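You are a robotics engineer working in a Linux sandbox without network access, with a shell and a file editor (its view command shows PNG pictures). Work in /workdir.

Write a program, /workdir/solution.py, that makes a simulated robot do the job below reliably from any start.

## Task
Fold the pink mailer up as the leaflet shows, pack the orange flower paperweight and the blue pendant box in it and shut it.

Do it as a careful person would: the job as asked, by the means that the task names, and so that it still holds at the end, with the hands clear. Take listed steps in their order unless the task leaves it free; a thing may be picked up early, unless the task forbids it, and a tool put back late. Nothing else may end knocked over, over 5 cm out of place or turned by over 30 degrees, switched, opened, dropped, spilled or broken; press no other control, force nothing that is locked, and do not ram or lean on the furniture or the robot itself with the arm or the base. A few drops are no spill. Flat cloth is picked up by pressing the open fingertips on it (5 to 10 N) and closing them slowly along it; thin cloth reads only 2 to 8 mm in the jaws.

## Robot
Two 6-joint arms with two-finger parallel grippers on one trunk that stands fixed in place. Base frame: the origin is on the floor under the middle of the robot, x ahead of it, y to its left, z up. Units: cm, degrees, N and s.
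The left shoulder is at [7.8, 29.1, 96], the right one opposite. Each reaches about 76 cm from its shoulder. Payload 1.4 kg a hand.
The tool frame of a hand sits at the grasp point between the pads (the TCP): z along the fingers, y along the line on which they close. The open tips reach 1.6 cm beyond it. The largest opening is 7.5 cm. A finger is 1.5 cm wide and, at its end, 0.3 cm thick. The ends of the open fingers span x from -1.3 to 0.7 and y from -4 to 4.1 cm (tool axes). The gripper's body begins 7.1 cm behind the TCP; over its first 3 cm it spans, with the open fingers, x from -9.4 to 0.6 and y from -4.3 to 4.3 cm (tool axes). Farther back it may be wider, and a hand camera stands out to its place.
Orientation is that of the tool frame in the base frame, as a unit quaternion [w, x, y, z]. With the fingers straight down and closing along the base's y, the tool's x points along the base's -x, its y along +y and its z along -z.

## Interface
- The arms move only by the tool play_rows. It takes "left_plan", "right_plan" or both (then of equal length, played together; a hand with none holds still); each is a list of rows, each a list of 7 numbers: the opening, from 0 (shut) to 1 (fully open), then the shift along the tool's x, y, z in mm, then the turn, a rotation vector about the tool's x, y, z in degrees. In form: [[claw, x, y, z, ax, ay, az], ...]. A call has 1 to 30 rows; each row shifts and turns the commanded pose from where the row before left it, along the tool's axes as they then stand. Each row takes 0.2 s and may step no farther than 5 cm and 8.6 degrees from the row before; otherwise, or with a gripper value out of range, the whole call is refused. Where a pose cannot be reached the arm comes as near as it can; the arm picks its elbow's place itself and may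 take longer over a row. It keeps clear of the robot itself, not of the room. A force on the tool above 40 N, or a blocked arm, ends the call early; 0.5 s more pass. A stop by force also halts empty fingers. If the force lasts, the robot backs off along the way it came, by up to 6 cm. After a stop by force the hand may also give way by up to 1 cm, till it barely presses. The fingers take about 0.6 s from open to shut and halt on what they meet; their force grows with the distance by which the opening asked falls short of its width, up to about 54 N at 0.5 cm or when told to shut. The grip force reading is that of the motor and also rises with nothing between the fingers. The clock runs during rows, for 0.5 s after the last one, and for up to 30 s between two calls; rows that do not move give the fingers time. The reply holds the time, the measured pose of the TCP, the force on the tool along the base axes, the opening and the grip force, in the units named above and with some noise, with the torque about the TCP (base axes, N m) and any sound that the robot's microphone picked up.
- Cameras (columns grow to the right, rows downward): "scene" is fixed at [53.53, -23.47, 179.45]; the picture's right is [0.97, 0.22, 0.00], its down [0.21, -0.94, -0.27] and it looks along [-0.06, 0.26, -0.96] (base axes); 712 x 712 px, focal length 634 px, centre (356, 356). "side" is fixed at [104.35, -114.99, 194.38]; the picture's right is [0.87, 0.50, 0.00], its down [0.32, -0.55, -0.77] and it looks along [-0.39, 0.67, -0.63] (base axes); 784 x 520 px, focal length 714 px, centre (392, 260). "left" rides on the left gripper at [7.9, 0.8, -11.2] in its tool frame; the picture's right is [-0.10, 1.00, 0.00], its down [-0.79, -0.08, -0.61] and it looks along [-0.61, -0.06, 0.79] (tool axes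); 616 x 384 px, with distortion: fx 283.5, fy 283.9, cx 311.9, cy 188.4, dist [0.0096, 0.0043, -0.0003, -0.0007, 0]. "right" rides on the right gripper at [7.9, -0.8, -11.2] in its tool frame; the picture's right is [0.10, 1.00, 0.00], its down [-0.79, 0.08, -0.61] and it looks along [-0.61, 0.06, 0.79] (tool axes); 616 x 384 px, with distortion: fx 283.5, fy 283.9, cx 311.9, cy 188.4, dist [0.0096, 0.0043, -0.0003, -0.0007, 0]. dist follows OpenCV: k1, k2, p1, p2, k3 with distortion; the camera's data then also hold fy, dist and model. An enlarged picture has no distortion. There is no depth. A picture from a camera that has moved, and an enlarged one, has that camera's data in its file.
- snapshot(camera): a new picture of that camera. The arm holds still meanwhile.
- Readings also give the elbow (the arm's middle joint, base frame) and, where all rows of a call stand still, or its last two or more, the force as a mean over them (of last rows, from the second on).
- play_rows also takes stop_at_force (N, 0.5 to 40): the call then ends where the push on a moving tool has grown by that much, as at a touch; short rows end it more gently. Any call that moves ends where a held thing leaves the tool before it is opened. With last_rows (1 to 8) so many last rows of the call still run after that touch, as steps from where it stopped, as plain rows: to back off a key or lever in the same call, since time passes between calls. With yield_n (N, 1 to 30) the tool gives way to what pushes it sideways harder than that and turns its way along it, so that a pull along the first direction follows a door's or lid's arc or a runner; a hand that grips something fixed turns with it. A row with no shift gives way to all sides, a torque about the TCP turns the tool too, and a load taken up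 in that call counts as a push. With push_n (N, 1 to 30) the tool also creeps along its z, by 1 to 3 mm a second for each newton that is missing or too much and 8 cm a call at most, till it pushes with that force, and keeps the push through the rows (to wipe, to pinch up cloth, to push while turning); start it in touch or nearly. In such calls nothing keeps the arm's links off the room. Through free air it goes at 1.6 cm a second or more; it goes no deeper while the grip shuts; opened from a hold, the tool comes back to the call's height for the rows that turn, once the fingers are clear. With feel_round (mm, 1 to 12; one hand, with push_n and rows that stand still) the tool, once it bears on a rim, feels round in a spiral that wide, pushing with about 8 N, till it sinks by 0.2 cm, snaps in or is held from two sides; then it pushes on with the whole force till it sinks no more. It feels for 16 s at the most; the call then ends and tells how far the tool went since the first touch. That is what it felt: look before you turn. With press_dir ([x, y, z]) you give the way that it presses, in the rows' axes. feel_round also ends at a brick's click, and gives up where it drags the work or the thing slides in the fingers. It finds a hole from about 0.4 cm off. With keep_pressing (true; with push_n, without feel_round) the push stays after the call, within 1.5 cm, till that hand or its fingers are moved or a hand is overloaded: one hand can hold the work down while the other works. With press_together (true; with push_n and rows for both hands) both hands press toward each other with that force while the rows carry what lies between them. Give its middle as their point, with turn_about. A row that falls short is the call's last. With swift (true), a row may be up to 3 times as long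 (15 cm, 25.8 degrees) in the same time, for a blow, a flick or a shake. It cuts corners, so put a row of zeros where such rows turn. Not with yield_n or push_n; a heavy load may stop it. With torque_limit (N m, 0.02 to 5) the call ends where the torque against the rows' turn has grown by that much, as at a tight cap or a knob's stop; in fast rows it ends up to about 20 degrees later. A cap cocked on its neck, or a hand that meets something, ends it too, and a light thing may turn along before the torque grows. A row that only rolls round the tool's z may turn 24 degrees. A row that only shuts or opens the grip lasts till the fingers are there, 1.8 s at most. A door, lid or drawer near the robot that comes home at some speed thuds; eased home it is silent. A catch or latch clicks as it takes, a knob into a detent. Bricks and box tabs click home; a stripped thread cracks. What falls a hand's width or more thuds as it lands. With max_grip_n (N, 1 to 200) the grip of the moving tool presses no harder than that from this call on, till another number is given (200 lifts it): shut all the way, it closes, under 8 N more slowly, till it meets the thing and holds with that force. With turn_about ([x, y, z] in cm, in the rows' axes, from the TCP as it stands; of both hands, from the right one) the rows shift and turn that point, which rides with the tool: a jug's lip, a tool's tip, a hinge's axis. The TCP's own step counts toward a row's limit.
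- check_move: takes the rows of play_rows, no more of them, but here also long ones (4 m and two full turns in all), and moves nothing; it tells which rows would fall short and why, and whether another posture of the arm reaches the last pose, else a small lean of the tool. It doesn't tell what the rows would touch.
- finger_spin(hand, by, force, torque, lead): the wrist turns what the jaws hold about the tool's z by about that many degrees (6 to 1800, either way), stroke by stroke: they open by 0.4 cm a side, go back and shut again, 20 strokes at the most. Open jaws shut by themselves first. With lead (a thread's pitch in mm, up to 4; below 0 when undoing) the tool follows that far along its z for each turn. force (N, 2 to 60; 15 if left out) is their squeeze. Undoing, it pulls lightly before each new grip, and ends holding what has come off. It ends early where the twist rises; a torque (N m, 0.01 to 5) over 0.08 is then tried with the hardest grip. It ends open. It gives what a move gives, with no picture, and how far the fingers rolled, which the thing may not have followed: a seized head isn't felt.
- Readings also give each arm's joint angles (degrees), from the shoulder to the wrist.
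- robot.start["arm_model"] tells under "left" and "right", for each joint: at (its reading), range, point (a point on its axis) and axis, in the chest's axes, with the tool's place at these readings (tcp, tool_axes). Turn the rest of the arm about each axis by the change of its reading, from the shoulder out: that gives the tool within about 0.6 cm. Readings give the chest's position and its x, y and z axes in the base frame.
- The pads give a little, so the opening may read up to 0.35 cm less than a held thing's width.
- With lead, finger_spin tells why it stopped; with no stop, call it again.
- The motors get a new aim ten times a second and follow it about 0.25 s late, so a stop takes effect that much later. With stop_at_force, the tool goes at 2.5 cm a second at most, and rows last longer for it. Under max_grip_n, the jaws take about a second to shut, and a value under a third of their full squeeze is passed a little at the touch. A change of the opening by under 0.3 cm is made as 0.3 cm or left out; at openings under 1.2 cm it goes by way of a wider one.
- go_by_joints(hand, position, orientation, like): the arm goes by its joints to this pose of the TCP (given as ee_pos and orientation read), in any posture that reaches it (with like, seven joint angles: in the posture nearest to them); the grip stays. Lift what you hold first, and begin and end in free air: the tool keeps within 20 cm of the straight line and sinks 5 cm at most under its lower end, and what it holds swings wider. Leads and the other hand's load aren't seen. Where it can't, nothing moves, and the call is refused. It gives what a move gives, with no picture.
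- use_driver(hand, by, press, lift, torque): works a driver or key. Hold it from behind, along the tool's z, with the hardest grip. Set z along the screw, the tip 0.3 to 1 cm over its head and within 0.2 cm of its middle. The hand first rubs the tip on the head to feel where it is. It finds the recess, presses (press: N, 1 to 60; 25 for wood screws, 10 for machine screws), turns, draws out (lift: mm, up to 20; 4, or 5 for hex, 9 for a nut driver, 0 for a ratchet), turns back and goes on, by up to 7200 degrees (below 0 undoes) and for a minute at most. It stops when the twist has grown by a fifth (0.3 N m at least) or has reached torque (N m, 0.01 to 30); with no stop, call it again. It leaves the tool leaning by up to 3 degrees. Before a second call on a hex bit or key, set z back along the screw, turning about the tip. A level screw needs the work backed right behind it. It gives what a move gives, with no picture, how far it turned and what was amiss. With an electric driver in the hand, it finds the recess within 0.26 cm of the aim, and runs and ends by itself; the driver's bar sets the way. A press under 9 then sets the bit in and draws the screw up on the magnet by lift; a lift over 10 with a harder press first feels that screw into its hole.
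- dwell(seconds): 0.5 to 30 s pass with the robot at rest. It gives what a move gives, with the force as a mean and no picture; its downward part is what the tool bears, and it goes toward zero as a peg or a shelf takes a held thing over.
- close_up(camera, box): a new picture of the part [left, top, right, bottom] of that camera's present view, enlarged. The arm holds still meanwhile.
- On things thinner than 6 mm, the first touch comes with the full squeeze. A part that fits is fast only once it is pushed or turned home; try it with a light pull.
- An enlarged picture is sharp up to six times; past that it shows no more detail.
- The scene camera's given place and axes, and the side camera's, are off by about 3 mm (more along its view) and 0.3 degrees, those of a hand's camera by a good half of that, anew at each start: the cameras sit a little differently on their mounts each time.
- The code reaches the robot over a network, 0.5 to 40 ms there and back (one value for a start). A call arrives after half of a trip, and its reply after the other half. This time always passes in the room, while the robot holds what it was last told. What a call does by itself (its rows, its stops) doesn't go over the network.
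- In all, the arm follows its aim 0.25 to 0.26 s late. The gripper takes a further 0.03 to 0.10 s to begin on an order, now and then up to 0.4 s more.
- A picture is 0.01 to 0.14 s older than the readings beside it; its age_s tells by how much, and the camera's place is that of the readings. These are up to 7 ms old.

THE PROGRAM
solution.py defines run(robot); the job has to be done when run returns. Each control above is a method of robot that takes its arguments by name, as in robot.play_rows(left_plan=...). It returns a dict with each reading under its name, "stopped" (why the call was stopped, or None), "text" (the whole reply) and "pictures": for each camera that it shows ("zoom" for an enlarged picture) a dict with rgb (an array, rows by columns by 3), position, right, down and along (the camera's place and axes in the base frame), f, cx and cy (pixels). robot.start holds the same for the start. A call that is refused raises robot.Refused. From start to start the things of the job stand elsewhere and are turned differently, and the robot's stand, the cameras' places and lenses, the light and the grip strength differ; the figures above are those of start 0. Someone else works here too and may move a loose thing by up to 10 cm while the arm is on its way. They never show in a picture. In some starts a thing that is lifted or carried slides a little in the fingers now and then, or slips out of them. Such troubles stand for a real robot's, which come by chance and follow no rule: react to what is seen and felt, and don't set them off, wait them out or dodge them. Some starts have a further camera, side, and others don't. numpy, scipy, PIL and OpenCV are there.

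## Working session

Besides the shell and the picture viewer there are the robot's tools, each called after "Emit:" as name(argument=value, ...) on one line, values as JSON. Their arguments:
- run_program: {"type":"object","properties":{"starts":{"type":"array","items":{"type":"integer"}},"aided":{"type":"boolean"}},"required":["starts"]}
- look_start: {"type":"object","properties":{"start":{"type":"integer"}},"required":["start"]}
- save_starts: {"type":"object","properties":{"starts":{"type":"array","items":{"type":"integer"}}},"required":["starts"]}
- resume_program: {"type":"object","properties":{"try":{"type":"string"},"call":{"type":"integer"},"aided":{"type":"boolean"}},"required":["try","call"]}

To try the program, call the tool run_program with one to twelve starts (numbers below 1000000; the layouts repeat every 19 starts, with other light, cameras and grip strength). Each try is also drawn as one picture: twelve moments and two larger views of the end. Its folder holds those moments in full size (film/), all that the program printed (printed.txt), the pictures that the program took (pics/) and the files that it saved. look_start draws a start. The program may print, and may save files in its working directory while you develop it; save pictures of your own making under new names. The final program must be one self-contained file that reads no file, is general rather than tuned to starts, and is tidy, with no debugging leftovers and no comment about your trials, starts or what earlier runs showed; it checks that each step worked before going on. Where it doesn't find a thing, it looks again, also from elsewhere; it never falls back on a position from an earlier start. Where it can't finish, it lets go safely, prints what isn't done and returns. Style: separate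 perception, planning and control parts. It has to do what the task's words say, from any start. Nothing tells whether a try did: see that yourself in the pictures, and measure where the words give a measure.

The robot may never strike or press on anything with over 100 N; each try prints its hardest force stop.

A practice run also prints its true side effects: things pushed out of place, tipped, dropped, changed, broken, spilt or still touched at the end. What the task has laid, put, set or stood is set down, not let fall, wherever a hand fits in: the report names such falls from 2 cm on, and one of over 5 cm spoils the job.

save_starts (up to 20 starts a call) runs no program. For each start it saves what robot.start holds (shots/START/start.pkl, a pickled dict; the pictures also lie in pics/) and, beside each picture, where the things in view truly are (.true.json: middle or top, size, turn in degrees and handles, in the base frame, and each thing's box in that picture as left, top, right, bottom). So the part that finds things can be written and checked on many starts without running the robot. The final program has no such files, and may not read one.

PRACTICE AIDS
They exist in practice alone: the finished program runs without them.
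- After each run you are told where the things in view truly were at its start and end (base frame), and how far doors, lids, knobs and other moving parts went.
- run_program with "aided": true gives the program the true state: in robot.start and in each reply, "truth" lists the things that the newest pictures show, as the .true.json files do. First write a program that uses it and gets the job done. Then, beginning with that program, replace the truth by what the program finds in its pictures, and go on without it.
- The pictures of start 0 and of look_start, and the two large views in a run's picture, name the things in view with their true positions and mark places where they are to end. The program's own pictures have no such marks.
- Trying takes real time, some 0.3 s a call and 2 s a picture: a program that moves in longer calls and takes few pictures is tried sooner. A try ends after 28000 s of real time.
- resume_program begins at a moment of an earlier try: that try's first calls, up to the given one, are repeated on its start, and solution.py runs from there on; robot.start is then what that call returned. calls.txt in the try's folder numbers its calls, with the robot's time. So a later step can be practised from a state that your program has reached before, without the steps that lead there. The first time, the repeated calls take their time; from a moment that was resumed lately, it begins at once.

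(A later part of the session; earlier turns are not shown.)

```bash
cd /workdir && cat src/a_geom.py src/b_model.py
```

```text
import copy
import re
from collections import Counter
from contextlib import suppress
from itertools import product

import cv2
import numpy as np
from scipy.optimize import least_squares
from scipy.spatial import ConvexHull
from scipy.spatial.transform import Rotation

# ============================================================================ geometry

X, Y, Z = np.eye(3)


def unit(v):
    v = np.asarray(v, float)
    return v / np.maximum(np.linalg.norm(v, axis=-1, keepdims=True), 1e-9)


def sin(deg):
    return np.sin(np.radians(deg))


def cos(deg):
    return np.cos(np.radians(deg))


def wrap(deg, period=360):
    return (deg + period / 2) % period - period / 2


def turn(axis, deg):
    """Rotation matrices about a unit axis; the angle may be an array."""
    k = np.cross(np.eye(3), axis)
    deg = np.asarray(deg, float)[..., None, None]
    return np.eye(3) + sin(deg) * k + (1 - cos(deg)) * (k @ k)


def rot_exp(vec):
    return Rotation.from_rotvec(np.radians(vec)).as_matrix()


def rot_log(R):
    return np.degrees(Rotation.from_matrix(R).as_rotvec())


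def apply(R, v):
    return (R @ np.asarray(v, float)[..., None])[..., 0]


def transpose(R):
    return np.swapaxes(R, -1, -2)


# ============================================================================ the arms

SIDE = {"left": 1, "right": -1}
OTHER = {"left": "right", "right": "left"}
JOINT_RANGE = np.array([[-148, 173], [-88, 118], [2, 175], [-88, 88], [2, 178], [-118, 118.0]])
JOINT_FRICTION = np.array([0.3, 1.05, 0.9, 0.7, 0.65, 0.6])  # dead band, degrees
JOINT_PLAY = np.array([0.13, 0.07, 0.03, 0.04, 0.11, 0.07])  # by which a joint trails its motor, degrees
JOINT_STIFFNESS = np.array([80, 80, 80, 10, 10, 10.0])  # N m per radian
UPPER_ARM, FOREARM, WRIST = np.array([0, 0, 26.4]), np.array([-6, 0, 24.5]), 7.4
TIP = np.array([-0.1, 0, 1.6])  # the middle between the fingertips, from the TCP
HAND = np.array([4.4, 0, 16.63]) + TIP  # the same point, from the wrist
FULL_GAP = 7.5
FINGERS_DOWN = np.diag([-1.0, 1, -1])


def link_frames(hand, q):
    """(origin, axes) of the upper arm, the forearm, the wrist link and the fingertips."""
    side = SIDE[hand]
    q = np.moveaxis(np.asarray(q, float), -1, 0)
    swing = turn(Z, -side * q[0])
    upper, fore, wrist = (swing @ turn(Y, a) for a in np.cumsum(q[1:4], axis=0))
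    tool = wrist @ turn(X, -side * (q[4] - 90)) @ turn(Z, -side * q[5])
    shoulder = np.array([6, 30 * side, 96]) + 2 * swing[..., 0]
    elbow = shoulder + upper @ UPPER_ARM
    knuckle = elbow + fore @ FOREARM
    centre = knuckle + WRIST * wrist[..., 2]
    return (shoulder, upper), (elbow, fore), (centre, wrist), (centre + tool @ HAND, tool)


def forward(hand, q):
    return link_frames(hand, q)[3]


def to_limits(q):
    return np.minimum(q - JOINT_RANGE[:, 0], JOINT_RANGE[:, 1] - q).min(-1)


def inverse(hand, tip, R):
    """Joint angles for a pose of the fingertips, and the degrees left to the nearest limit."""
    side = SIDE[hand]
    w = np.moveaxis(tip - R @ HAND - [6, 30 * side, 96], -1, 0)
    azimuth = np.degrees(np.arctan2(w[1], w[0]))
    M = turn(Z, -azimuth) @ R
    pitch = np.degrees(np.arctan2(M[..., 0, 2], M[..., 2, 2])) % 360
    yaw = np.degrees(np.arcsin(np.clip(-M[..., 1, 2], -1, 1)))
    M = turn(X, -yaw) @ turn(Y, -pitch) @ M
    roll = np.degrees(np.arctan2(M[..., 1, 0], M[..., 0, 0]))
    out, up = np.hypot(w[0], w[1]) - 2 - WRIST * sin(pitch), w[2] - WRIST * cos(pitch)
    a, b = np.linalg.norm(UPPER_ARM), np.linalg.norm(FOREARM)
    stretch = (out**2 + up**2 - a * a - b * b) / (2 * a * b)
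    bend = np.degrees(np.arccos(np.clip(stretch, -1, 1)))
    lift = np.degrees(np.arctan2(out, up) - np.arctan2(b * sin(bend), a + b * cos(bend)))
    elbow = bend + np.degrees(np.arctan2(-FOREARM[0], FOREARM[2]))
    q = np.stack([-side * azimuth, lift, elbow, pitch - lift - elbow, 90 - side * yaw, -side * roll], -1)
    return q, np.minimum(to_limits(q), np.where(stretch < 1, 0.4 * bend - 4, 100 * (1 - stretch) - 4))


def jacobian(hand, q):
    """Shift (cm) and turn (degrees) of the fingertips for a degree of each joint."""
    side = SIDE[hand]
    (shoulder, upper), (elbow, fore), (centre, wrist), (tip, tool) = link_frames(hand, q)
    across = upper[..., 1]
    points = np.stack([shoulder - 2 * np.cross(across, Z), shoulder, elbow, elbow + fore @ FOREARM, centre, centre], -2)
    axes = np.stack([0 * across - side * Z, across, across, across, -side * wrist[..., 0], -side * tool[..., 2]], -2)
    return transpose(np.concatenate([np.radians(np.cross(axes, tip[..., None, :] - points)), axes], -1))


def give(hand, q, load):
    """The degrees by which the joints give way when the fingertips exert a push (N, N cm)."""
    return np.degrees(apply(transpose(jacobian(hand, q)), load * np.repeat([np.degrees(1), 1], 3)) / 100 / JOINT_STIFFNESS)


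class Misreading:
    """How an arm truly stands beside what its motors read: joints have offsets, links sag, and the trunk leans."""

    CHEST, LEAN = np.array([6, 0, 96]), turn(Y, -1)

    def __init__(self, hand, offset=np.zeros(6), shift=np.zeros(3)):
        self.hand, self.offset, self.shift = hand, offset, shift

    def sag(self, q):
        centre = forward(self.hand, q)[1] @ [-3, 0, -12]
        return 0.94 * give(self.hand, q, np.concatenate([0 * centre - Z, np.cross(centre, -Z)], -1)) + [0, 0.7, -0.1, 0, 0, 0]

    def true_pose(self, q):
        tip, R = forward(self.hand, q + self.offset + self.sag(q))
        return self.CHEST + self.shift + self.LEAN @ (tip - self.CHEST), self.LEAN @ R

    def reading(self, tip, R):
        q = inverse(self.hand, self.CHEST + (tip - self.shift - self.CHEST) @ self.LEAN, self.LEAN.T @ R)[0] - self.offset
        return q - self.sag(q)


def beads(a, b, n):
    return np.linspace(np.array(a, float), np.array(b, float), n)


# Spheres (x, y, z, radius) that fill each link, in its frame.
UPPER_BALLS = beads((0, 0, 8, 4), (0, 0, 26.4, 4.2), 4)
FORE_BALLS = np.r_[beads((-5.5, 0, 3, 3.8), (-6, 0, 20, 3.4), 5), [(-6, -1.2, 24.5, 3.6), (-6, 1.2, 24.5, 3.6)]]
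WRIST_BALLS = np.array([(-4, 0, -4.5, 3.3), (-4.5, 0, 0, 3.6), (-7.3, 0, 0, 3.6), (0, 0, 0, 3.5)])
PALM_BALLS = np.array(
    [(-4.3, 0, -12.5, 3.2), (-4.3, 0, -15.5, 3.2)]
    + [(x, y, -9.4, 1.6) for x in (-8, -4.3, -0.5) for y in (-3.5, 0, 3.5)]
    + [(1, 0, -13.7, 1), (3.4, 0, -13.7, 1), (5.8, 0, -13.7, 1), (8.8, 0, -13.7, 2.4)]
)
FINGER_BALLS = np.array(
    [(0, 0.2, -0.4, 0.35), (0.3, 0.25, -1.3, 0.35), (-0.7, 0.25, -1.3, 0.35), (0.2, 0.35, -2.5, 0.45),
     (-1.6, 0.35, -2.5, 0.45), (0.1, 0.55, -4, 0.6), (-1.3, 0.55, -4, 0.6), (-2.6, 0.5, -4, 0.55),
     (-0.2, 0.9, -5.7, 0.9), (-2.2, 0.9, -5.7, 0.9), (-4.2, 0.7, -5.9, 0.8), (-0.5, 1.2, -7.5, 1.2),
     (-3.2, 1.2, -7.5, 1.2), (-5.8, 0.9, -7.6, 0.9), (-8.4, 0.8, -8.2, 0.9)]
)
RADII = np.concatenate([b[:, 3] for b in (UPPER_BALLS, FORE_BALLS, WRIST_BALLS, PALM_BALLS, FINGER_BALLS, FINGER_BALLS)])
FROM_TIP = np.r_[np.full(len(RADII) - 2 * len(FINGER_BALLS), 12.0), -FINGER_BALLS[:, 2], -FINGER_BALLS[:, 2]]


def arm_balls(hand, q, gap):
    """Centres of the spheres that fill an arm, for any number of postures."""
    upper, fore, wrist, tool = link_frames(hand, q)
    finger = FINGER_BALLS[:, :3] + np.asarray(gap, float)[..., None, None] / 2 * Y
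    parts = ((upper, UPPER_BALLS), (fore, FORE_BALLS), (wrist, WRIST_BALLS), (tool, PALM_BALLS),
             (tool, finger), (tool, finger * [1, -1, 1]))
    return np.concatenate([p[..., None, :] + balls[..., :3] @ transpose(R) for (p, R), balls in parts], -2)


class Block:
    """A box-shaped obstacle, given by its corners in a frame."""

    def __init__(self, low, high, origin=(0, 0, 0), axes=np.eye(3)):
        low, high = np.array(low, float), np.array(high, float)
        self.axes, self.half = axes, (high - low) / 2
        self.centre = origin + axes @ (low + high) / 2

    def distance(self, points):
        d = np.abs((points - self.centre) @ self.axes) - self.half
        return np.linalg.norm(np.maximum(d, 0), axis=-1) + np.minimum(d.max(-1), 0)


BEAM = Block((-7.5, -43, 79.8), (16.4, 43, 85.8))
MAST = Block((-7, -5, 85), (3, 5, 160))


# ============================================================================ the mailer

TABLE = 74.0
CARD = 0.3  # thickness
HALF_DEPTH, EAR_U, WALL_U, TOP_U, INNER_U, WING_U = 5.15, 8.49, 8.83, 14.12, 14.81, 7.7
LID_V, TUCK_V = 10.46, 20.42


def blank_panels():
    """name: (parent, point on the crease, way out from it, outline); u to the right, v to the lid."""

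    def both(half):
        return half + [(-u, v) for u, v in half[::-1]]

    ear = [(8.5, 5.5), (12.83, 5.5), (13.22, 5.92), (13.22, 8.67), (10.8, 10.07), (8.5, 10.25)]
    front = both([(0.3, -9.35), (0.78, -9.64), (1.07, -10.37), (8.5, -10.37), (8.5, -5.15)])
    tuck = both([(7.24, 20.42), (7.24, 22.86), (7.07, 23.7), (6.6, 24.42), (5.88, 24.89), (5.04, 25.06)])
    panels = {
        "base": (None, (0, 0), (0, 0), both([(8.83, -5.15), (8.83, 5.15)])),
        "front wall": ("base", (0, -HALF_DEPTH), (0, -1), front),
        "back wall": ("base", (0, HALF_DEPTH), (0, 1), both([(8.5, 5.15), (8.5, 10.46)])),
        "lid": ("back wall", (0, LID_V), (0, 1), both([(7.74, 10.46), (7.74, 20.42)])),
        "tuck flap": ("lid", (0, TUCK_V), (0, 1), tuck),
    }
    for side, s in (("right", 1), ("left", -1)):
        for name, parent, crease, outline in (
            ("front ear", "front wall", EAR_U, [(u, -v) for u, v in ear[::-1]]),
            ("back ear", "back wall", EAR_U, ear),
            ("outer wall", "base", WALL_U, [(8.83, -5.15), (9.4, -5.28), (14.12, -5.28), (14.12, 5.28), (9.4, 5.28), (8.83, 5.15)]),
            ("wall top", side + " outer wall", TOP_U, [(14.12, -4.9), (14.81, -4.87), (14.81, 4.87), (14.12, 4.9)]),
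            ("inner wall", side + " wall top", INNER_U, [(14.81, -4.87), (19.88, -4.56), (19.88, 4.56), (14.81, 4.87)]),
            ("lid wing", "lid", WING_U, [(7.74, 10.7), (8.5, 10.85), (9.15, 11.2), (9.85, 11.8), (10.6, 12.6), (12.08, 14.96), (12.08, 18.2), (7.74, 19.75)]),
        ):
            panels[f"{side} {name}"] = (parent, (s * crease, 0), (s, 0), [(s * u, v) for u, v in outline[::s]])
    flat = lambda points: np.pad(np.array(points, float), [(0, 0)] * (np.ndim(points) - 1) + [(0, 1)])
    return {name: (parent, flat(at), flat(way), flat(outline)) for name, (parent, at, way, outline) in panels.items()}


PANELS = blank_panels()
PANEL_SIDES = {name: ConvexHull(panel[3][:, :2]).equations for name, panel in PANELS.items()}


class Mailer:
    """Where the mailer lies and how far each crease is folded."""

    def __init__(self, xy, yaw, folds=()):
        self.origin, self.yaw = np.array([xy[0], xy[1], TABLE]), yaw
        self.axes = turn(Z, yaw)
        self.folds = {name: 0.0 for name in PANELS}
        self.folds.update(folds)

    def folded(self, changes):
        return Mailer(self.origin, self.yaw, {**self.folds, **changes})

    @property
    def place(self):
        return np.r_[self.origin[:2], self.yaw]

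    def put(self, place):
        return Mailer(place[:2], place[2], self.folds)

    def at(self, u, v, height=0.0):
        return self.origin + self.axes @ [u, v, height]

    def way(self, u, v, up=0.0):
        return self.axes @ [u, v, up]

    def frames(self):
        """For each panel the (origin, axes) that take a point of the flat blank to its place."""
        frames = {"base": (self.origin + CARD / 2 * Z, self.axes)}
        for name, (parent, crease, way, _) in PANELS.items():
            if parent:
                origin, axes = frames[parent]
                fold = turn(np.cross(way, Z), self.folds[name])
                frames[name] = (origin + axes @ (crease - fold @ crease), axes @ fold)
        return frames

    def on(self, panel, u, v, inward=0.0):
        """The place of a panel's point, which is given as on the flat blank."""
        origin, axes = self.frames()[panel]
        return origin + axes @ [u, v, inward]

    def facing(self, panel):
        """The way that a panel's inner face looks."""
        return self.frames()[panel][1][:, 2]

    def distances(self, points):
        """For each panel, how far points are from it."""
        distances = {}
        for name, (origin, axes) in self.frames().items():
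            local = (points - origin) @ axes
            beside = (local[..., :2] @ PANEL_SIDES[name][:, :2].T + PANEL_SIDES[name][:, 2]).max(-1)
            distances[name] = np.hypot(np.maximum(beside, 0), local[..., 2]) - CARD / 2
        return distances
```

```bash
cd /workdir && cat src/b_sight.py src/b_things.py src/b_eyes.py
```

```text
# ============================================================================ perception: pictures


class View:
    """A picture without distortion or colour cast, and the camera that took it."""

    def __init__(self, picture):
        self.eye = np.array(picture["position"], float)
        self.axes = np.array([picture["right"], picture["down"], picture["along"]], float).T
        self.f, self.centre, rgb = picture["f"], np.array([picture["cx"], picture["cy"]], float), picture["rgb"]
        if "dist" in picture:
            matrix = lambda fy: np.array([[self.f, 0, picture["cx"]], [0, fy, picture["cy"]], [0, 0, 1]])
            rgb = cv2.undistort(rgb, matrix(picture["fy"]), np.array(picture["dist"]), None, matrix(self.f))
        rgb = cv2.GaussianBlur(rgb.astype(np.float32), (0, 0), 0.7) + 1
        some = rgb[::4, ::4].reshape(-1, 3)
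        greys = some[(some.min(1) > 0.8 * some.max(1)) & (some.max(1) > 0.6 * np.percentile(some.max(1), 90))]
        rgb /= np.median(greys, 0) if len(greys) > 100 else np.percentile(some, 90)
        self.red, self.green, self.blue = np.moveaxis(rgb, -1, 0)
        self.bright, self.size = rgb.max(-1), np.array(rgb.shape[1::-1])
        self.vivid = 1 - rgb.min(-1) / self.bright
        warm, cool = 1 - self.green / self.red, (self.blue - self.green) / self.red
        self.pink = np.clip((warm + 1.2 * np.minimum(cool, 0) - 3 * np.maximum(cool - 0.17, 0) - 0.04) / 0.16, 0, 1)
        dark = opened((self.bright < 0.42) & (self.pink < 0.5) & (self.vivid < 0.25) | (self.bright < 0.12), 7)
        self.hidden = cv2.dilate(dark.astype(np.uint8), np.ones((5, 5))).astype(np.float32)

    def moved(self, pivot, shift, twist):
        """The same picture, with the camera turned about a point and shifted."""
        view = copy.copy(self)
        view.eye, view.axes = pivot + shift + twist @ (self.eye - pivot), twist @ self.axes
        return view

    def depth(self, points):
        return (points - self.eye) @ self.axes[:, 2]

    def project(self, points):
        local = (points - self.eye) @ self.axes
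        return self.centre + self.f * local[..., :2] / np.maximum(local[..., 2:], 0.1)

    def on_level(self, pixels, height):
        """The points at a height that are seen at these pixels."""
        flat = (np.asarray(pixels, float) - self.centre) / self.f
        rays = np.concatenate([flat, np.ones_like(flat[..., :1])], -1) @ self.axes.T
        return self.eye + rays * (height - self.eye[2]) / np.minimum(rays[..., 2:], -0.05)

    def read(self, layer, pixels, outside=0.0):
        """A layer's values at a table of pixels."""
        return cv2.remap(np.float32(layer), np.float32(pixels), None, cv2.INTER_LINEAR, borderValue=outside)


def opened(mask, width):
    disc = cv2.getStructuringElement(cv2.MORPH_ELLIPSE, (width, width))
    return cv2.morphologyEx(mask.astype(np.uint8), cv2.MORPH_OPEN, disc) > 0


def patches(mask, least=30):
    """The pixels of each connected patch of a mask, the largest first."""
    _, labels, stats, _ = cv2.connectedComponentsWithStats(mask.astype(np.uint8))
    return [np.argwhere(labels == k)[:, ::-1] for k in 1 + np.argsort(-stats[1:, 4])[:20] if stats[k, 4] >= least]


# ============================================================================ perception: the mailer


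def rim_samples():
    """Points along the rims of both faces of all panels: their panels, places on the blank, and directions."""
    samples = []
    for k, (_, _, _, outline) in enumerate(PANELS.values()):
        for a, b in zip(outline, np.roll(outline, -1, 0)):
            count = max(1, round(np.linalg.norm(b - a) / 0.6))
            samples += [(k, a + (n + 0.5) / count * (b - a) + face * CARD / 2 * Z, unit(b - a)) for n in range(count) for face in (1, -1)]
    return [np.array(column) for column in zip(*samples)]


def slab(name):
    """The planes that bound a panel, and which of them look pink: the faces and creases do, the cut edges don't."""
    hull = ConvexHull(PANELS[name][3][:, :2])
    outside = hull.points[hull.simplices].mean(1) + 0.1 * hull.equations[:, :2]
    creases = np.any([(outside @ sides[:, :2].T + sides[:, 2]).max(1) < 0 for sides in PANEL_SIDES.values()], 0)
    return np.r_[np.insert(hull.equations, 2, 0, 1), [[0, 0, 1, -CARD / 2], [0, 0, -1, -CARD / 2]]], np.r_[creases, True, True]


RIM_PANELS, RIM_POINTS, RIM_WAYS = rim_samples()
SLABS = {name: slab(name) for name in PANELS}


def rim_points(mailer, which):
    origins, axes = (np.array(part)[RIM_PANELS[which]] for part in zip(*mailer.frames().values()))
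    return origins + apply(axes, RIM_POINTS[which]), apply(axes, RIM_WAYS[which])


def cast_rays(mailer, eye, targets):
    """How far each ray from an eye through a target gets, and whether it ends on pink."""
    rays = unit(targets - eye)
    reach, pink = np.full(len(rays), np.inf), np.zeros(len(rays), bool)
    for name, (origin, axes) in mailer.frames().items():
        planes, coloured = SLABS[name]
        rate = rays @ axes @ planes[:, :3].T + 1e-12
        crossing = -((eye - origin) @ axes @ planes[:, :3].T + planes[:, 3]) / rate
        entries = np.where(rate < 0, crossing, 0)
        entry = entries.max(1)
        hit = (entry < np.where(rate > 0, crossing, np.inf).min(1)) & (entry < reach)
        reach[hit], pink[hit] = entry[hit], coloured[entries[hit].argmax(1)]
    return reach, pink


class Edges:
    """The borders of pink that a view should show of the mailer, each matched with one within reach in the picture."""

    def __init__(self, mailer, view, reach, panels=PANELS):
        which = np.flatnonzero(np.isin(RIM_PANELS, [list(PANELS).index(name) for name in panels]))
        points, ways = rim_points(mailer, which)
        across, margin = unit(np.cross(ways, points - view.eye)), max(reach / 3, 0.07)
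        (near, pink), (far, other) = (cast_rays(mailer, view.eye, points + s * margin * across) for s in (1, -1))
        shown = (pink != other) & (np.minimum(near, far) > np.linalg.norm(points - view.eye, axis=1) - 0.5 - 3 * margin)
        steps = np.linspace(-1, 1, 25) * (reach + 2 * margin)
        lines = view.project(points[:, None] + steps[:, None] * (np.where(pink, -1, 1)[:, None] * across)[:, None])
        shown &= (view.depth(points) > 4) & (view.read(view.hidden, lines, 1).max(1) < 0.5)
        profile, span = view.read(view.pink, lines)[shown], max(1, round(12 * margin / (reach + 2 * margin)))
        fall = profile[:, :-2 * span] - profile[:, 2 * span:]
        middles = steps[span:-span]
        peak = (fall - 0.2 * (middles / reach) ** 2).argmax(1)
        self.strength = fall[np.arange(len(fall)), peak]
        weights = np.maximum(fall - 0.4 * self.strength[:, None], 1e-6) * (np.abs(middles - middles[peak, None]) < 1.5 * margin)
        self.offsets = weights @ middles / weights.sum(1)
        pixels_per_cm = (lines[shown, 13] - lines[shown, 11]) / (steps[13] - steps[11])
        self.found = lines[shown, 12] + self.offsets[:, None] * pixels_per_cm
        normals = unit(view.project(points + 0.05 * ways) - view.project(points))[shown, ::-1] * [1, -1]
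        self.gauge = normals * view.depth(points[shown])[:, None] / view.f
        self.which, self.reach = which[shown], reach

    def misses(self, mailer, view):
        """How far the matched borders lie from those of a mailer, in cm."""
        return ((view.project(rim_points(mailer, self.which)[0]) - self.found) * self.gauge).sum(1)

    @property
    def matches(self):
        return np.clip(self.strength / 0.5, 0, 1) * np.exp(-((self.offsets / self.reach) ** 2))


def adjust(model, spreads, reaches, start=None):
    """The values for which a model, which gives pairs of mailer and view, fits the pictures; spreads say how far from zero they are likely."""
    x, spreads = np.zeros(len(spreads)) if start is None else start.copy(), np.array(spreads, float)
    for reach in reaches:
        edges = [Edges(mailer, view, reach) for mailer, view in model(x)]
        misses = lambda x: np.concatenate([e.misses(*pair) for e, pair in zip(edges, model(x))])
        miss, trust = misses(x), np.concatenate([np.clip(e.strength / 0.4 - 0.5, 0, 1) for e in edges])
        slopes = np.array([(misses(x + 0.01 * step) - miss) / 0.01 for step in np.diag(spreads)]).T
        scale, change = max(reach / 4, 0.06), np.zeros(len(x))
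        for wide in (3, 2, 1, 1, 1):
            weights = trust / ((wide * scale) ** 2 + (miss + slopes @ change) ** 2) / 4
            change = -np.linalg.solve(slopes.T * weights @ slopes + np.eye(len(x)), slopes.T * weights @ miss + x / spreads)
        x += change * spreads
    return x


def search_mailer(view, mailer, turns):
    """The place, anywhere in a view, at which the mailer's shape covers the pink best."""
    cell, count = 0.4, 170
    pink = view.pink - 0.4 * (1 - view.pink) * (1 - view.hidden)
    reach = np.linspace(-1, 1, 2 * count + 1) * count * cell
    seen = view.read(pink, view.project(mailer.origin + reach[:, None, None] * Y + reach[:, None] * X))
    options = []
    for angle in turns:
        turned, shape = Mailer(mailer.origin, mailer.yaw + angle, mailer.folds), np.zeros((count + 1, count + 1), np.float32)
        for name, (origin, axes) in turned.frames().items():
            shadow = view.on_level(view.project(origin + PANELS[name][3] @ axes.T), TABLE) - mailer.origin
            cv2.fillPoly(shape, [np.int32(8 * (shadow[:, :2] / cell + count / 2))], 1, shift=3)
        shape -= 0.5 * (cv2.dilate(shape, np.ones((5, 5))) - shape)
        _, score, _, corner = cv2.minMaxLoc(cv2.matchTemplate(seen, shape, cv2.TM_CCORR))
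        options.append((score, angle, corner))
    _, angle, corner = max(options)
    return Mailer(mailer.origin[:2] + (np.array(corner) - count / 2) * cell, mailer.yaw + angle, mailer.folds)


def carried_by(panel):
    """A panel and all that hang on it."""
    return [panel] + [name for child, (parent, *_) in PANELS.items() if parent == panel for name in carried_by(child)]


def nudged(mailer, x):
    """A mailer with its place, its turn and, as far as they are given, its folds changed."""
    changes = np.r_[0, x[3:], np.zeros(len(PANELS))]
    return Mailer(mailer.origin[:2] + x[:2], mailer.yaw + x[2], {name: fold + change for (name, fold), change in zip(mailer.folds.items(), changes)})


def panned(view, twist):
    return view.moved(view.eye, 0, rot_exp(twist))


def fit_place(view, mailer):
    return nudged(mailer, adjust(lambda x: [(nudged(mailer, x), view)], [1, 1, 3], (1.2, 0.7, 0.45, 0.3)))


def cover(view, mailer):
    """By how many square cm the pink outweighs the rest within the mailer's outline; on its base, anything may lie."""
    shape = np.zeros(view.pink.shape, np.uint8)
    for name, (origin, axes) in mailer.frames().items():
        corners = origin + PANELS[name][3] @ axes.T
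        cv2.fillPoly(shape, [np.int32(8 * view.project(corners))], 2 if name == "base" else 1, shift=3)
    votes = np.where(shape == 2, 1, 2 * view.pink - 1)[(shape > 0) & (view.hidden < 0.5)]
    return votes.sum() * (view.depth(mailer.origin) / view.f) ** 2


def search_fold(views, mailer, panel):
    """The fold of a panel at which it, and what hangs on it, matches the views best."""

    def likeness(angle):
        state = mailer.folded({panel: angle})
        matches = np.concatenate([Edges(state, view, 0.25, PANELS if panel == "lid" else carried_by(panel)).matches for view in views])
        return (matches - 0.35).sum() + 0.7 * sum(cover(view, state) for view in views) - abs(angle - mailer.folds[panel]) / 20

    lowest = 0 if PANELS[panel][0] == "base" else -52 if "ear" in panel or panel == "lid" else -12
    return max(np.arange(lowest, 121, 2 if panel in ("back wall", "lid") else 4), key=likeness)


def ill_fitting(views, mailer):
    """The panels whose borders aren't where the views should show them."""
    edges = [Edges(mailer, view, 0.3) for view in views]
    matches, panels = np.concatenate([e.matches for e in edges]), np.concatenate([RIM_PANELS[e.which] for e in edges])
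    return [name for k, name in enumerate(PANELS) if k and (panels == k).sum() > 8 and matches[panels == k].mean() < 0.3]


def fit_mailer(above, others, mailer, doubtful=()):
    """The mailer as views show it, from a guess that may be far out at the folds of the doubtful panels."""
    mailer = fit_place(above, mailer)
    others = [panned(view, adjust(lambda x: [(mailer, panned(view, x))], [0.5] * 3, (0.8, 0.5, 0.3))) for view in others]
    for panel in doubtful:
        mailer = mailer.folded({panel: search_fold((above, *others), mailer, panel)})
    spreads = [0.5, 0.5, 2] + [6 if name in doubtful else 2.5 for name in PANELS][1:]

    def model(x):
        state, twists = nudged(mailer, x[:len(spreads)]), x[len(spreads):].reshape(-1, 3)
        return [(state, above)] + [(state, panned(view, twist)) for view, twist in zip(others, twists)]

    fitted = model(adjust(model, spreads + [0.3] * 3 * len(others), (0.6, 0.45, 0.3, 0.2, 0.2)))
    mailer, views = fitted[0][0], [view for _, view in fitted]
    more = [panel for panel in ill_fitting(views, mailer) if panel not in doubtful]
    return fit_mailer(above, views[1:], mailer, [panel for panel in PANELS if panel in (*doubtful, *more)]) if more else mailer


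def agreement(view, mailer, reach=0.3):
    """The share of the mailer's borders that a view shows in their places, and their number."""
    matches = Edges(mailer, view, reach).matches
    return matches.sum() / (len(matches) + 5), len(matches)


# ============================================================================ perception: the other things

WEIGHT, BOX = "orange flower paperweight", "blue pendant box"
BOARD_HALF, BOARD_HEIGHT = (11, 6.5), 1.1
SHAPES = {  # outline and height
    "board": (np.array([(1, 1), (-1, 1), (-1, -1), (1, -1)]) * BOARD_HALF, BOARD_HEIGHT),
    BOX: (np.array([(1, 1), (-1, 1), (-1, -1), (1, -1)]) * [2.5, 3.5], 2.0),
    WEIGHT: (2.2 * np.array([(cos(a), sin(a)) for a in range(0, 360, 15)]), 2.2),
}
LEAFLET_SLANT, TABLE_WIDTH = 30, 111
DRAWINGS = np.array([(10.1, 5.5), (-10.3, 5.3)] + [(x, 14.3) for x in (-15.3, -5.2, 4.9)] + [(x, 21.9) for x in (-15.3, -5.2, 4.9, 15)])


class Thing:
    """An upright prism, and the middle of its foot."""

    def __init__(self, name, foot, yaw):
        self.name, self.foot, self.yaw, self.axes = name, np.array(foot, float), yaw, turn(Z, yaw)
        self.outline, self.height = SHAPES[name]

    def corners(self):
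        return self.foot + np.array([(x, y, z) for x, y in self.outline for z in (0, self.height)]) @ self.axes.T

    def block(self):
        return Block([*self.outline.min(0), 0], [*self.outline.max(0), self.height], self.foot, self.axes)


def fit_thing(view, name, pixels, level):
    """The thing on a level whose outline fits a patch best, and by how many cm it misses."""
    ways = np.array([(cos(a), sin(a)) for a in range(0, 360, 10)]).T
    middle = view.on_level((pixels.min(0) + pixels.max(0)) / 2, level + SHAPES[name][1] / 2)
    extent, scale = (pixels @ ways).max(0), view.depth(middle) / view.f
    thing = lambda x: Thing(name, (x[0], x[1], level), x[2])
    misses = lambda x: ((view.project(thing(x).corners()) @ ways).max(0) - extent) * scale
    best = min((least_squares(misses, [*middle[:2], yaw], loss="soft_l1", f_scale=0.15) for yaw in (0, 45, 90, 135)), key=lambda fit: fit.cost)
    return thing(best.x), np.abs(best.fun).mean()


def purple(view):
    return (view.blue > 1.2 * view.green) & (view.red > 0.97 * view.green) & (view.blue > 1.08 * view.red)


def find_board(view, known=None):
    """The board that the items are offered on; the known one if what shows of it still fits that."""
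    for pixels in patches(opened(purple(view), 3))[:1]:
        felt = view.on_level(pixels, TABLE + BOARD_HEIGHT)
        middle, (length, width), yaw = cv2.minAreaRect(np.float32(felt[:, :2]))
        if min(length, width) > 9 and not (known and known.block().distance(felt).max() < 0.6):
            return Thing("board", (*middle, TABLE), yaw + 90 * (width > length))
    return known


def find_item(view, name, level):
    """The paperweight or the box, or None; level gives the height of what carries a thing at a place."""
    red, green, blue = view.red, view.green, view.blue
    if name == WEIGHT:
        colour = (red > 1.28 * green) & (green > 1.15 * blue) & (red > 0.45)
    else:
        colour = (blue > 1.25 * red) & (green > 1.1 * red) & (blue > 0.25)
    felt = np.zeros(colour.shape, np.uint8)
    for pixels in patches(opened(purple(view), 3))[:1]:
        cv2.fillConvexPoly(felt, cv2.convexHull(pixels), 1)
    pale = (cv2.erode(felt, np.ones((5, 5))) > 0) & (green > 0.88 * blue) & (green > 0.9)  # print or glare, where it shows against the board
    fits = []
    for pixels in patches(cv2.morphologyEx(np.uint8(opened(colour | pale, 3)), cv2.MORPH_CLOSE, np.ones((5, 5))))[:8]:
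        if colour[pixels[:, 1], pixels[:, 0]].mean() > 0.04:
            fits.append(fit_thing(view, name, cv2.convexHull(pixels)[:, 0], level(view.on_level(pixels.mean(0), TABLE + 2))))
    thing, miss = min(fits, key=lambda fit: fit[1], default=(None, 9))
    return thing if miss < 0.3 else None


def find_leaflet(view, mailer):
    """The leaflet's stand as an obstacle, or None; it is known by the places of its drawings."""
    drawings = np.array([pixels.mean(0) for pixels in patches(opened(view.pink > 0.25, 5), 60) if len(pixels) * (view.depth(mailer.origin) / view.f) ** 2 < 150])
    axes = turn(Z, np.arange(-170, -9)) @ turn(X, -LEAFLET_SLANT)
    layouts, options = np.insert(DRAWINGS, 1, 0, 1) @ transpose(axes), [(2.6, None, None)]
    for spot, k in product(drawings[:4], range(len(DRAWINGS))):
        feet = view.on_level(spot, TABLE + layouts[0, k, 2]) - layouts[:, k]
        misses = np.linalg.norm(view.project(feet[:, None] + layouts)[..., None, :] - drawings, axis=-1).min(-1) * view.depth(feet)[:, None] / view.f
        misses = np.minimum(misses, 4).mean(1)
        options.append((misses.min(), feet[misses.argmin()], axes[misses.argmin()]))
    _, foot, axes = min(options, key=lambda option: option[0])
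    return None if foot is None else Block((-21, 0, 0), (21, 25, 31), foot, axes)


def find_table(view, leaflet, middle):
    """The table's near right corner and its axes: along the front edge to the right, to the back, and up.

    Where the right edge is out of view, it is reckoned from a place that is about midway along the table.
    """
    facing = round(np.degrees(np.arctan2(leaflet.axes[1, 0], leaflet.axes[0, 0])))
    board = cv2.dilate(np.uint8(opened(purple(view), 5)), np.ones((31, 31))) > 0
    wood = opened((view.vivid > 0.2) & (view.green > 1.1 * view.blue), 7) & ~board
    top = cv2.blur(np.float32((view.bright > 0.6) & (view.vivid < 0.15)), (3, 3))
    beyond_it = np.maximum(wood, 0.35 * opened(view.bright < 0.4, 7))
    along, back, options = np.arange(80, -40.0, -1), np.arange(-40, 60.0), []
    for yaw in range(facing - 25, facing + 26):
        axes = turn(Z, yaw)
        places = middle + along[:, None, None] * axes[:, 0] + back[:, None] * axes[:, 1]
        on, off = (view.read(layer, view.project(places)) for layer in (top, beyond_it))
        right, front = (on[2:] * off[:-2]).sum(1)[:40], (on[:, 2:] * off[:, :-2]).sum(0)[:40]
        right = np.maximum(right, 8 * (along[1:41] == TABLE_WIDTH // 2))
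        options.append((right.max() + front.max(), places[right.argmax() + 1, front.argmax() + 1], axes))
    return max(options, key=lambda option: option[0])[1:]


# ============================================================================ perception: the cameras


FINGER_ENDS = np.array([(0.6, 3.97, 0.05), (0.6, -3.97, 0.05)])  # of open fingers, as the hand's camera sees them


def find_finger_end(view, near):
    """The pixel at which a dark finger ends against something light; not a number where there is no such end."""
    u, v = np.int32(near)
    window = view.bright[v - 16:v + 30, u - 20:u + 21]
    dark, light = np.percentile(window[-5:], 15), np.median(window[:4])
    cover = np.clip((0.75 * light + 0.25 * dark - window) / max(0.5 * (light - dark), 0.01), 0, 1)
    widths, rows = cover.sum(1), np.arange(len(cover))
    if light < 2.2 * dark or widths[:3].max() > 1:
        return np.full(2, np.nan)
    end = np.interp(2.5, np.maximum.accumulate(widths), rows)
    middles = cover @ np.arange(41) / np.maximum(widths, 0.1)
    return np.array([u - 20 + np.interp(end + np.arange(2, 7), rows, middles).mean(), v - 16 + end])


class Eyes:
    """Takes pictures, and knows by how much the cameras' given places are off."""

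    def __init__(self, robot, arms):
        self.robot, self.arms = robot, arms
        self.lenses = {camera: View(robot.start["pictures"][camera]) for camera in ("scene", *SIDE)}
        self.errors = {camera: np.zeros(6) for camera in self.lenses}
        self.mounts = {}
        for hand, arm in arms.items():
            view, (tip, R) = self.lenses[hand], arm.read_pose
            self.mounts[hand] = (view.eye - tip) @ R, R.T @ view.axes

    def corrected(self, camera, view, error, misreading=None):
        """A view from where its camera truly is."""
        view = copy.copy(view)
        if camera in SIDE:
            (tip, R), (place, axes) = (misreading or self.arms[camera].misreading).true_pose(view.joints), self.mounts[camera]
            view.eye, view.axes = tip + R @ place, R @ axes
        view.eye, view.axes = view.eye + view.axes @ error[:3], view.axes @ rot_exp(error[3:])
        return view

    def window(self, camera, around, half):
        """The part of a camera's picture that reaches so far round a point."""
        lens = copy.copy(self.lenses[camera])
        if camera in SIDE:
            (tip, R), (place, axes) = self.arms[camera].pose, self.mounts[camera]
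            lens.eye, lens.axes = tip + R @ place, R @ axes
        middle, reach = lens.project(around), half * lens.f / lens.depth(around)
        box = np.clip([middle - reach, middle + reach], 0, lens.size)
        return [int(edge) for edge in box.ravel()] if (box[1] - box[0]).min() > 40 else None

    def as_given(self, camera, around=None, half=0.0):
        """A camera's whole view, or an enlarged part of it."""
        box = half and self.window(camera, around, half)
        view = View(self.robot.close_up(camera=camera, box=box)["pictures"]["zoom"] if box else self.robot.snapshot(camera=camera)["pictures"][camera])
        if camera in SIDE:
            place, axes = self.mounts[camera]
            R = view.axes @ axes.T
            view.joints = inverse(camera, view.eye - R @ place, R)[0] - JOINT_PLAY * self.arms[camera].rub
        return view

    def view(self, camera, around=None, half=0.0):
        return self.corrected(camera, self.as_given(camera, around, half), self.errors[camera])

    def view_of(self, mailer, camera="scene"):
        points = rim_points(mailer, slice(None))[0]
        middle = (points.min(0) + points.max(0)) / 2
        return self.view(camera, middle, np.linalg.norm(points - middle, axis=1).max() + 2)

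    def in_place(self, mailer):
        """Whether the mailer still lies where it is taken to be."""
        view = self.view_of(mailer)
        seen = fit_place(view, mailer)
        share, count = agreement(view, seen)
        return count < 40 or share > 0.4 and np.linalg.norm(seen.origin - mailer.origin) < 0.45 and abs(seen.yaw - mailer.yaw) < 2

    def mounting_error(self, hand, views):
        """How far a hand's camera sits from its given place, by where it sees the open fingers, and how unsure that is."""
        (place, axes), lens = self.mounts[hand], self.lenses[hand]
        ends = (FINGER_ENDS - place) @ axes
        pixels = lambda shift: lens.centre + lens.f * (ends - shift)[:, :2] / (ends - shift)[:, 2:]
        seen = np.array([[find_finger_end(view, near) for near in pixels(0)] for view in views]).reshape(-1, 2, 2)
        if np.isfinite(seen).sum(0).min() < 2:
            return np.zeros(3), 0.2
        return least_squares(lambda shift: (pixels(shift) - np.nanmedian(seen, 0)).ravel(), np.zeros(3)).x, 0.04

    def calibrate(self, mailer, shots):
        """Finds the cameras' errors and the arms' misreadings for which pictures, as given, all show the same mailer."""
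        mounts = {hand: self.mounting_error(hand, [view for camera, view in shots if camera == hand]) for hand in SIDE}

        def parts(x):
            errors, misreadings = {"scene": x[3:9]}, {"scene": None}
            for hand, values in zip(SIDE, x[9:].reshape(2, 15)):
                errors[hand], misreadings[hand] = values[:6] + np.r_[mounts[hand][0], 0, 0, 0], Misreading(hand, values[6:12], values[12:])
            return errors, misreadings

        def model(x):
            state, (errors, misreadings) = nudged(mailer, x[:3]), parts(x)
            return [(state, self.corrected(camera, view, errors[camera], misreadings[camera])) for camera, view in shots]

        spreads = [1, 1, 1, 0.3, 0.3, 0.5, 0.3, 0.3, 0.3]
        for hand in SIDE:
            spreads += [mounts[hand][1]] * 3 + [0.17] * 3 + [0.4] * 3 + [2.5] * 3 + [0.4, 0.3, 0.2]
        x = adjust(model, spreads, (4, 4, 3, 2, 1.4, 1, 0.7, 0.5, 0.4, 0.3, 0.3))
        self.errors, misreadings = parts(x)
        for hand, arm in self.arms.items():
            arm.learn(misreadings[hand])
        return [agreement(view, state, 0.5)[0] for state, view in model(x)]
```

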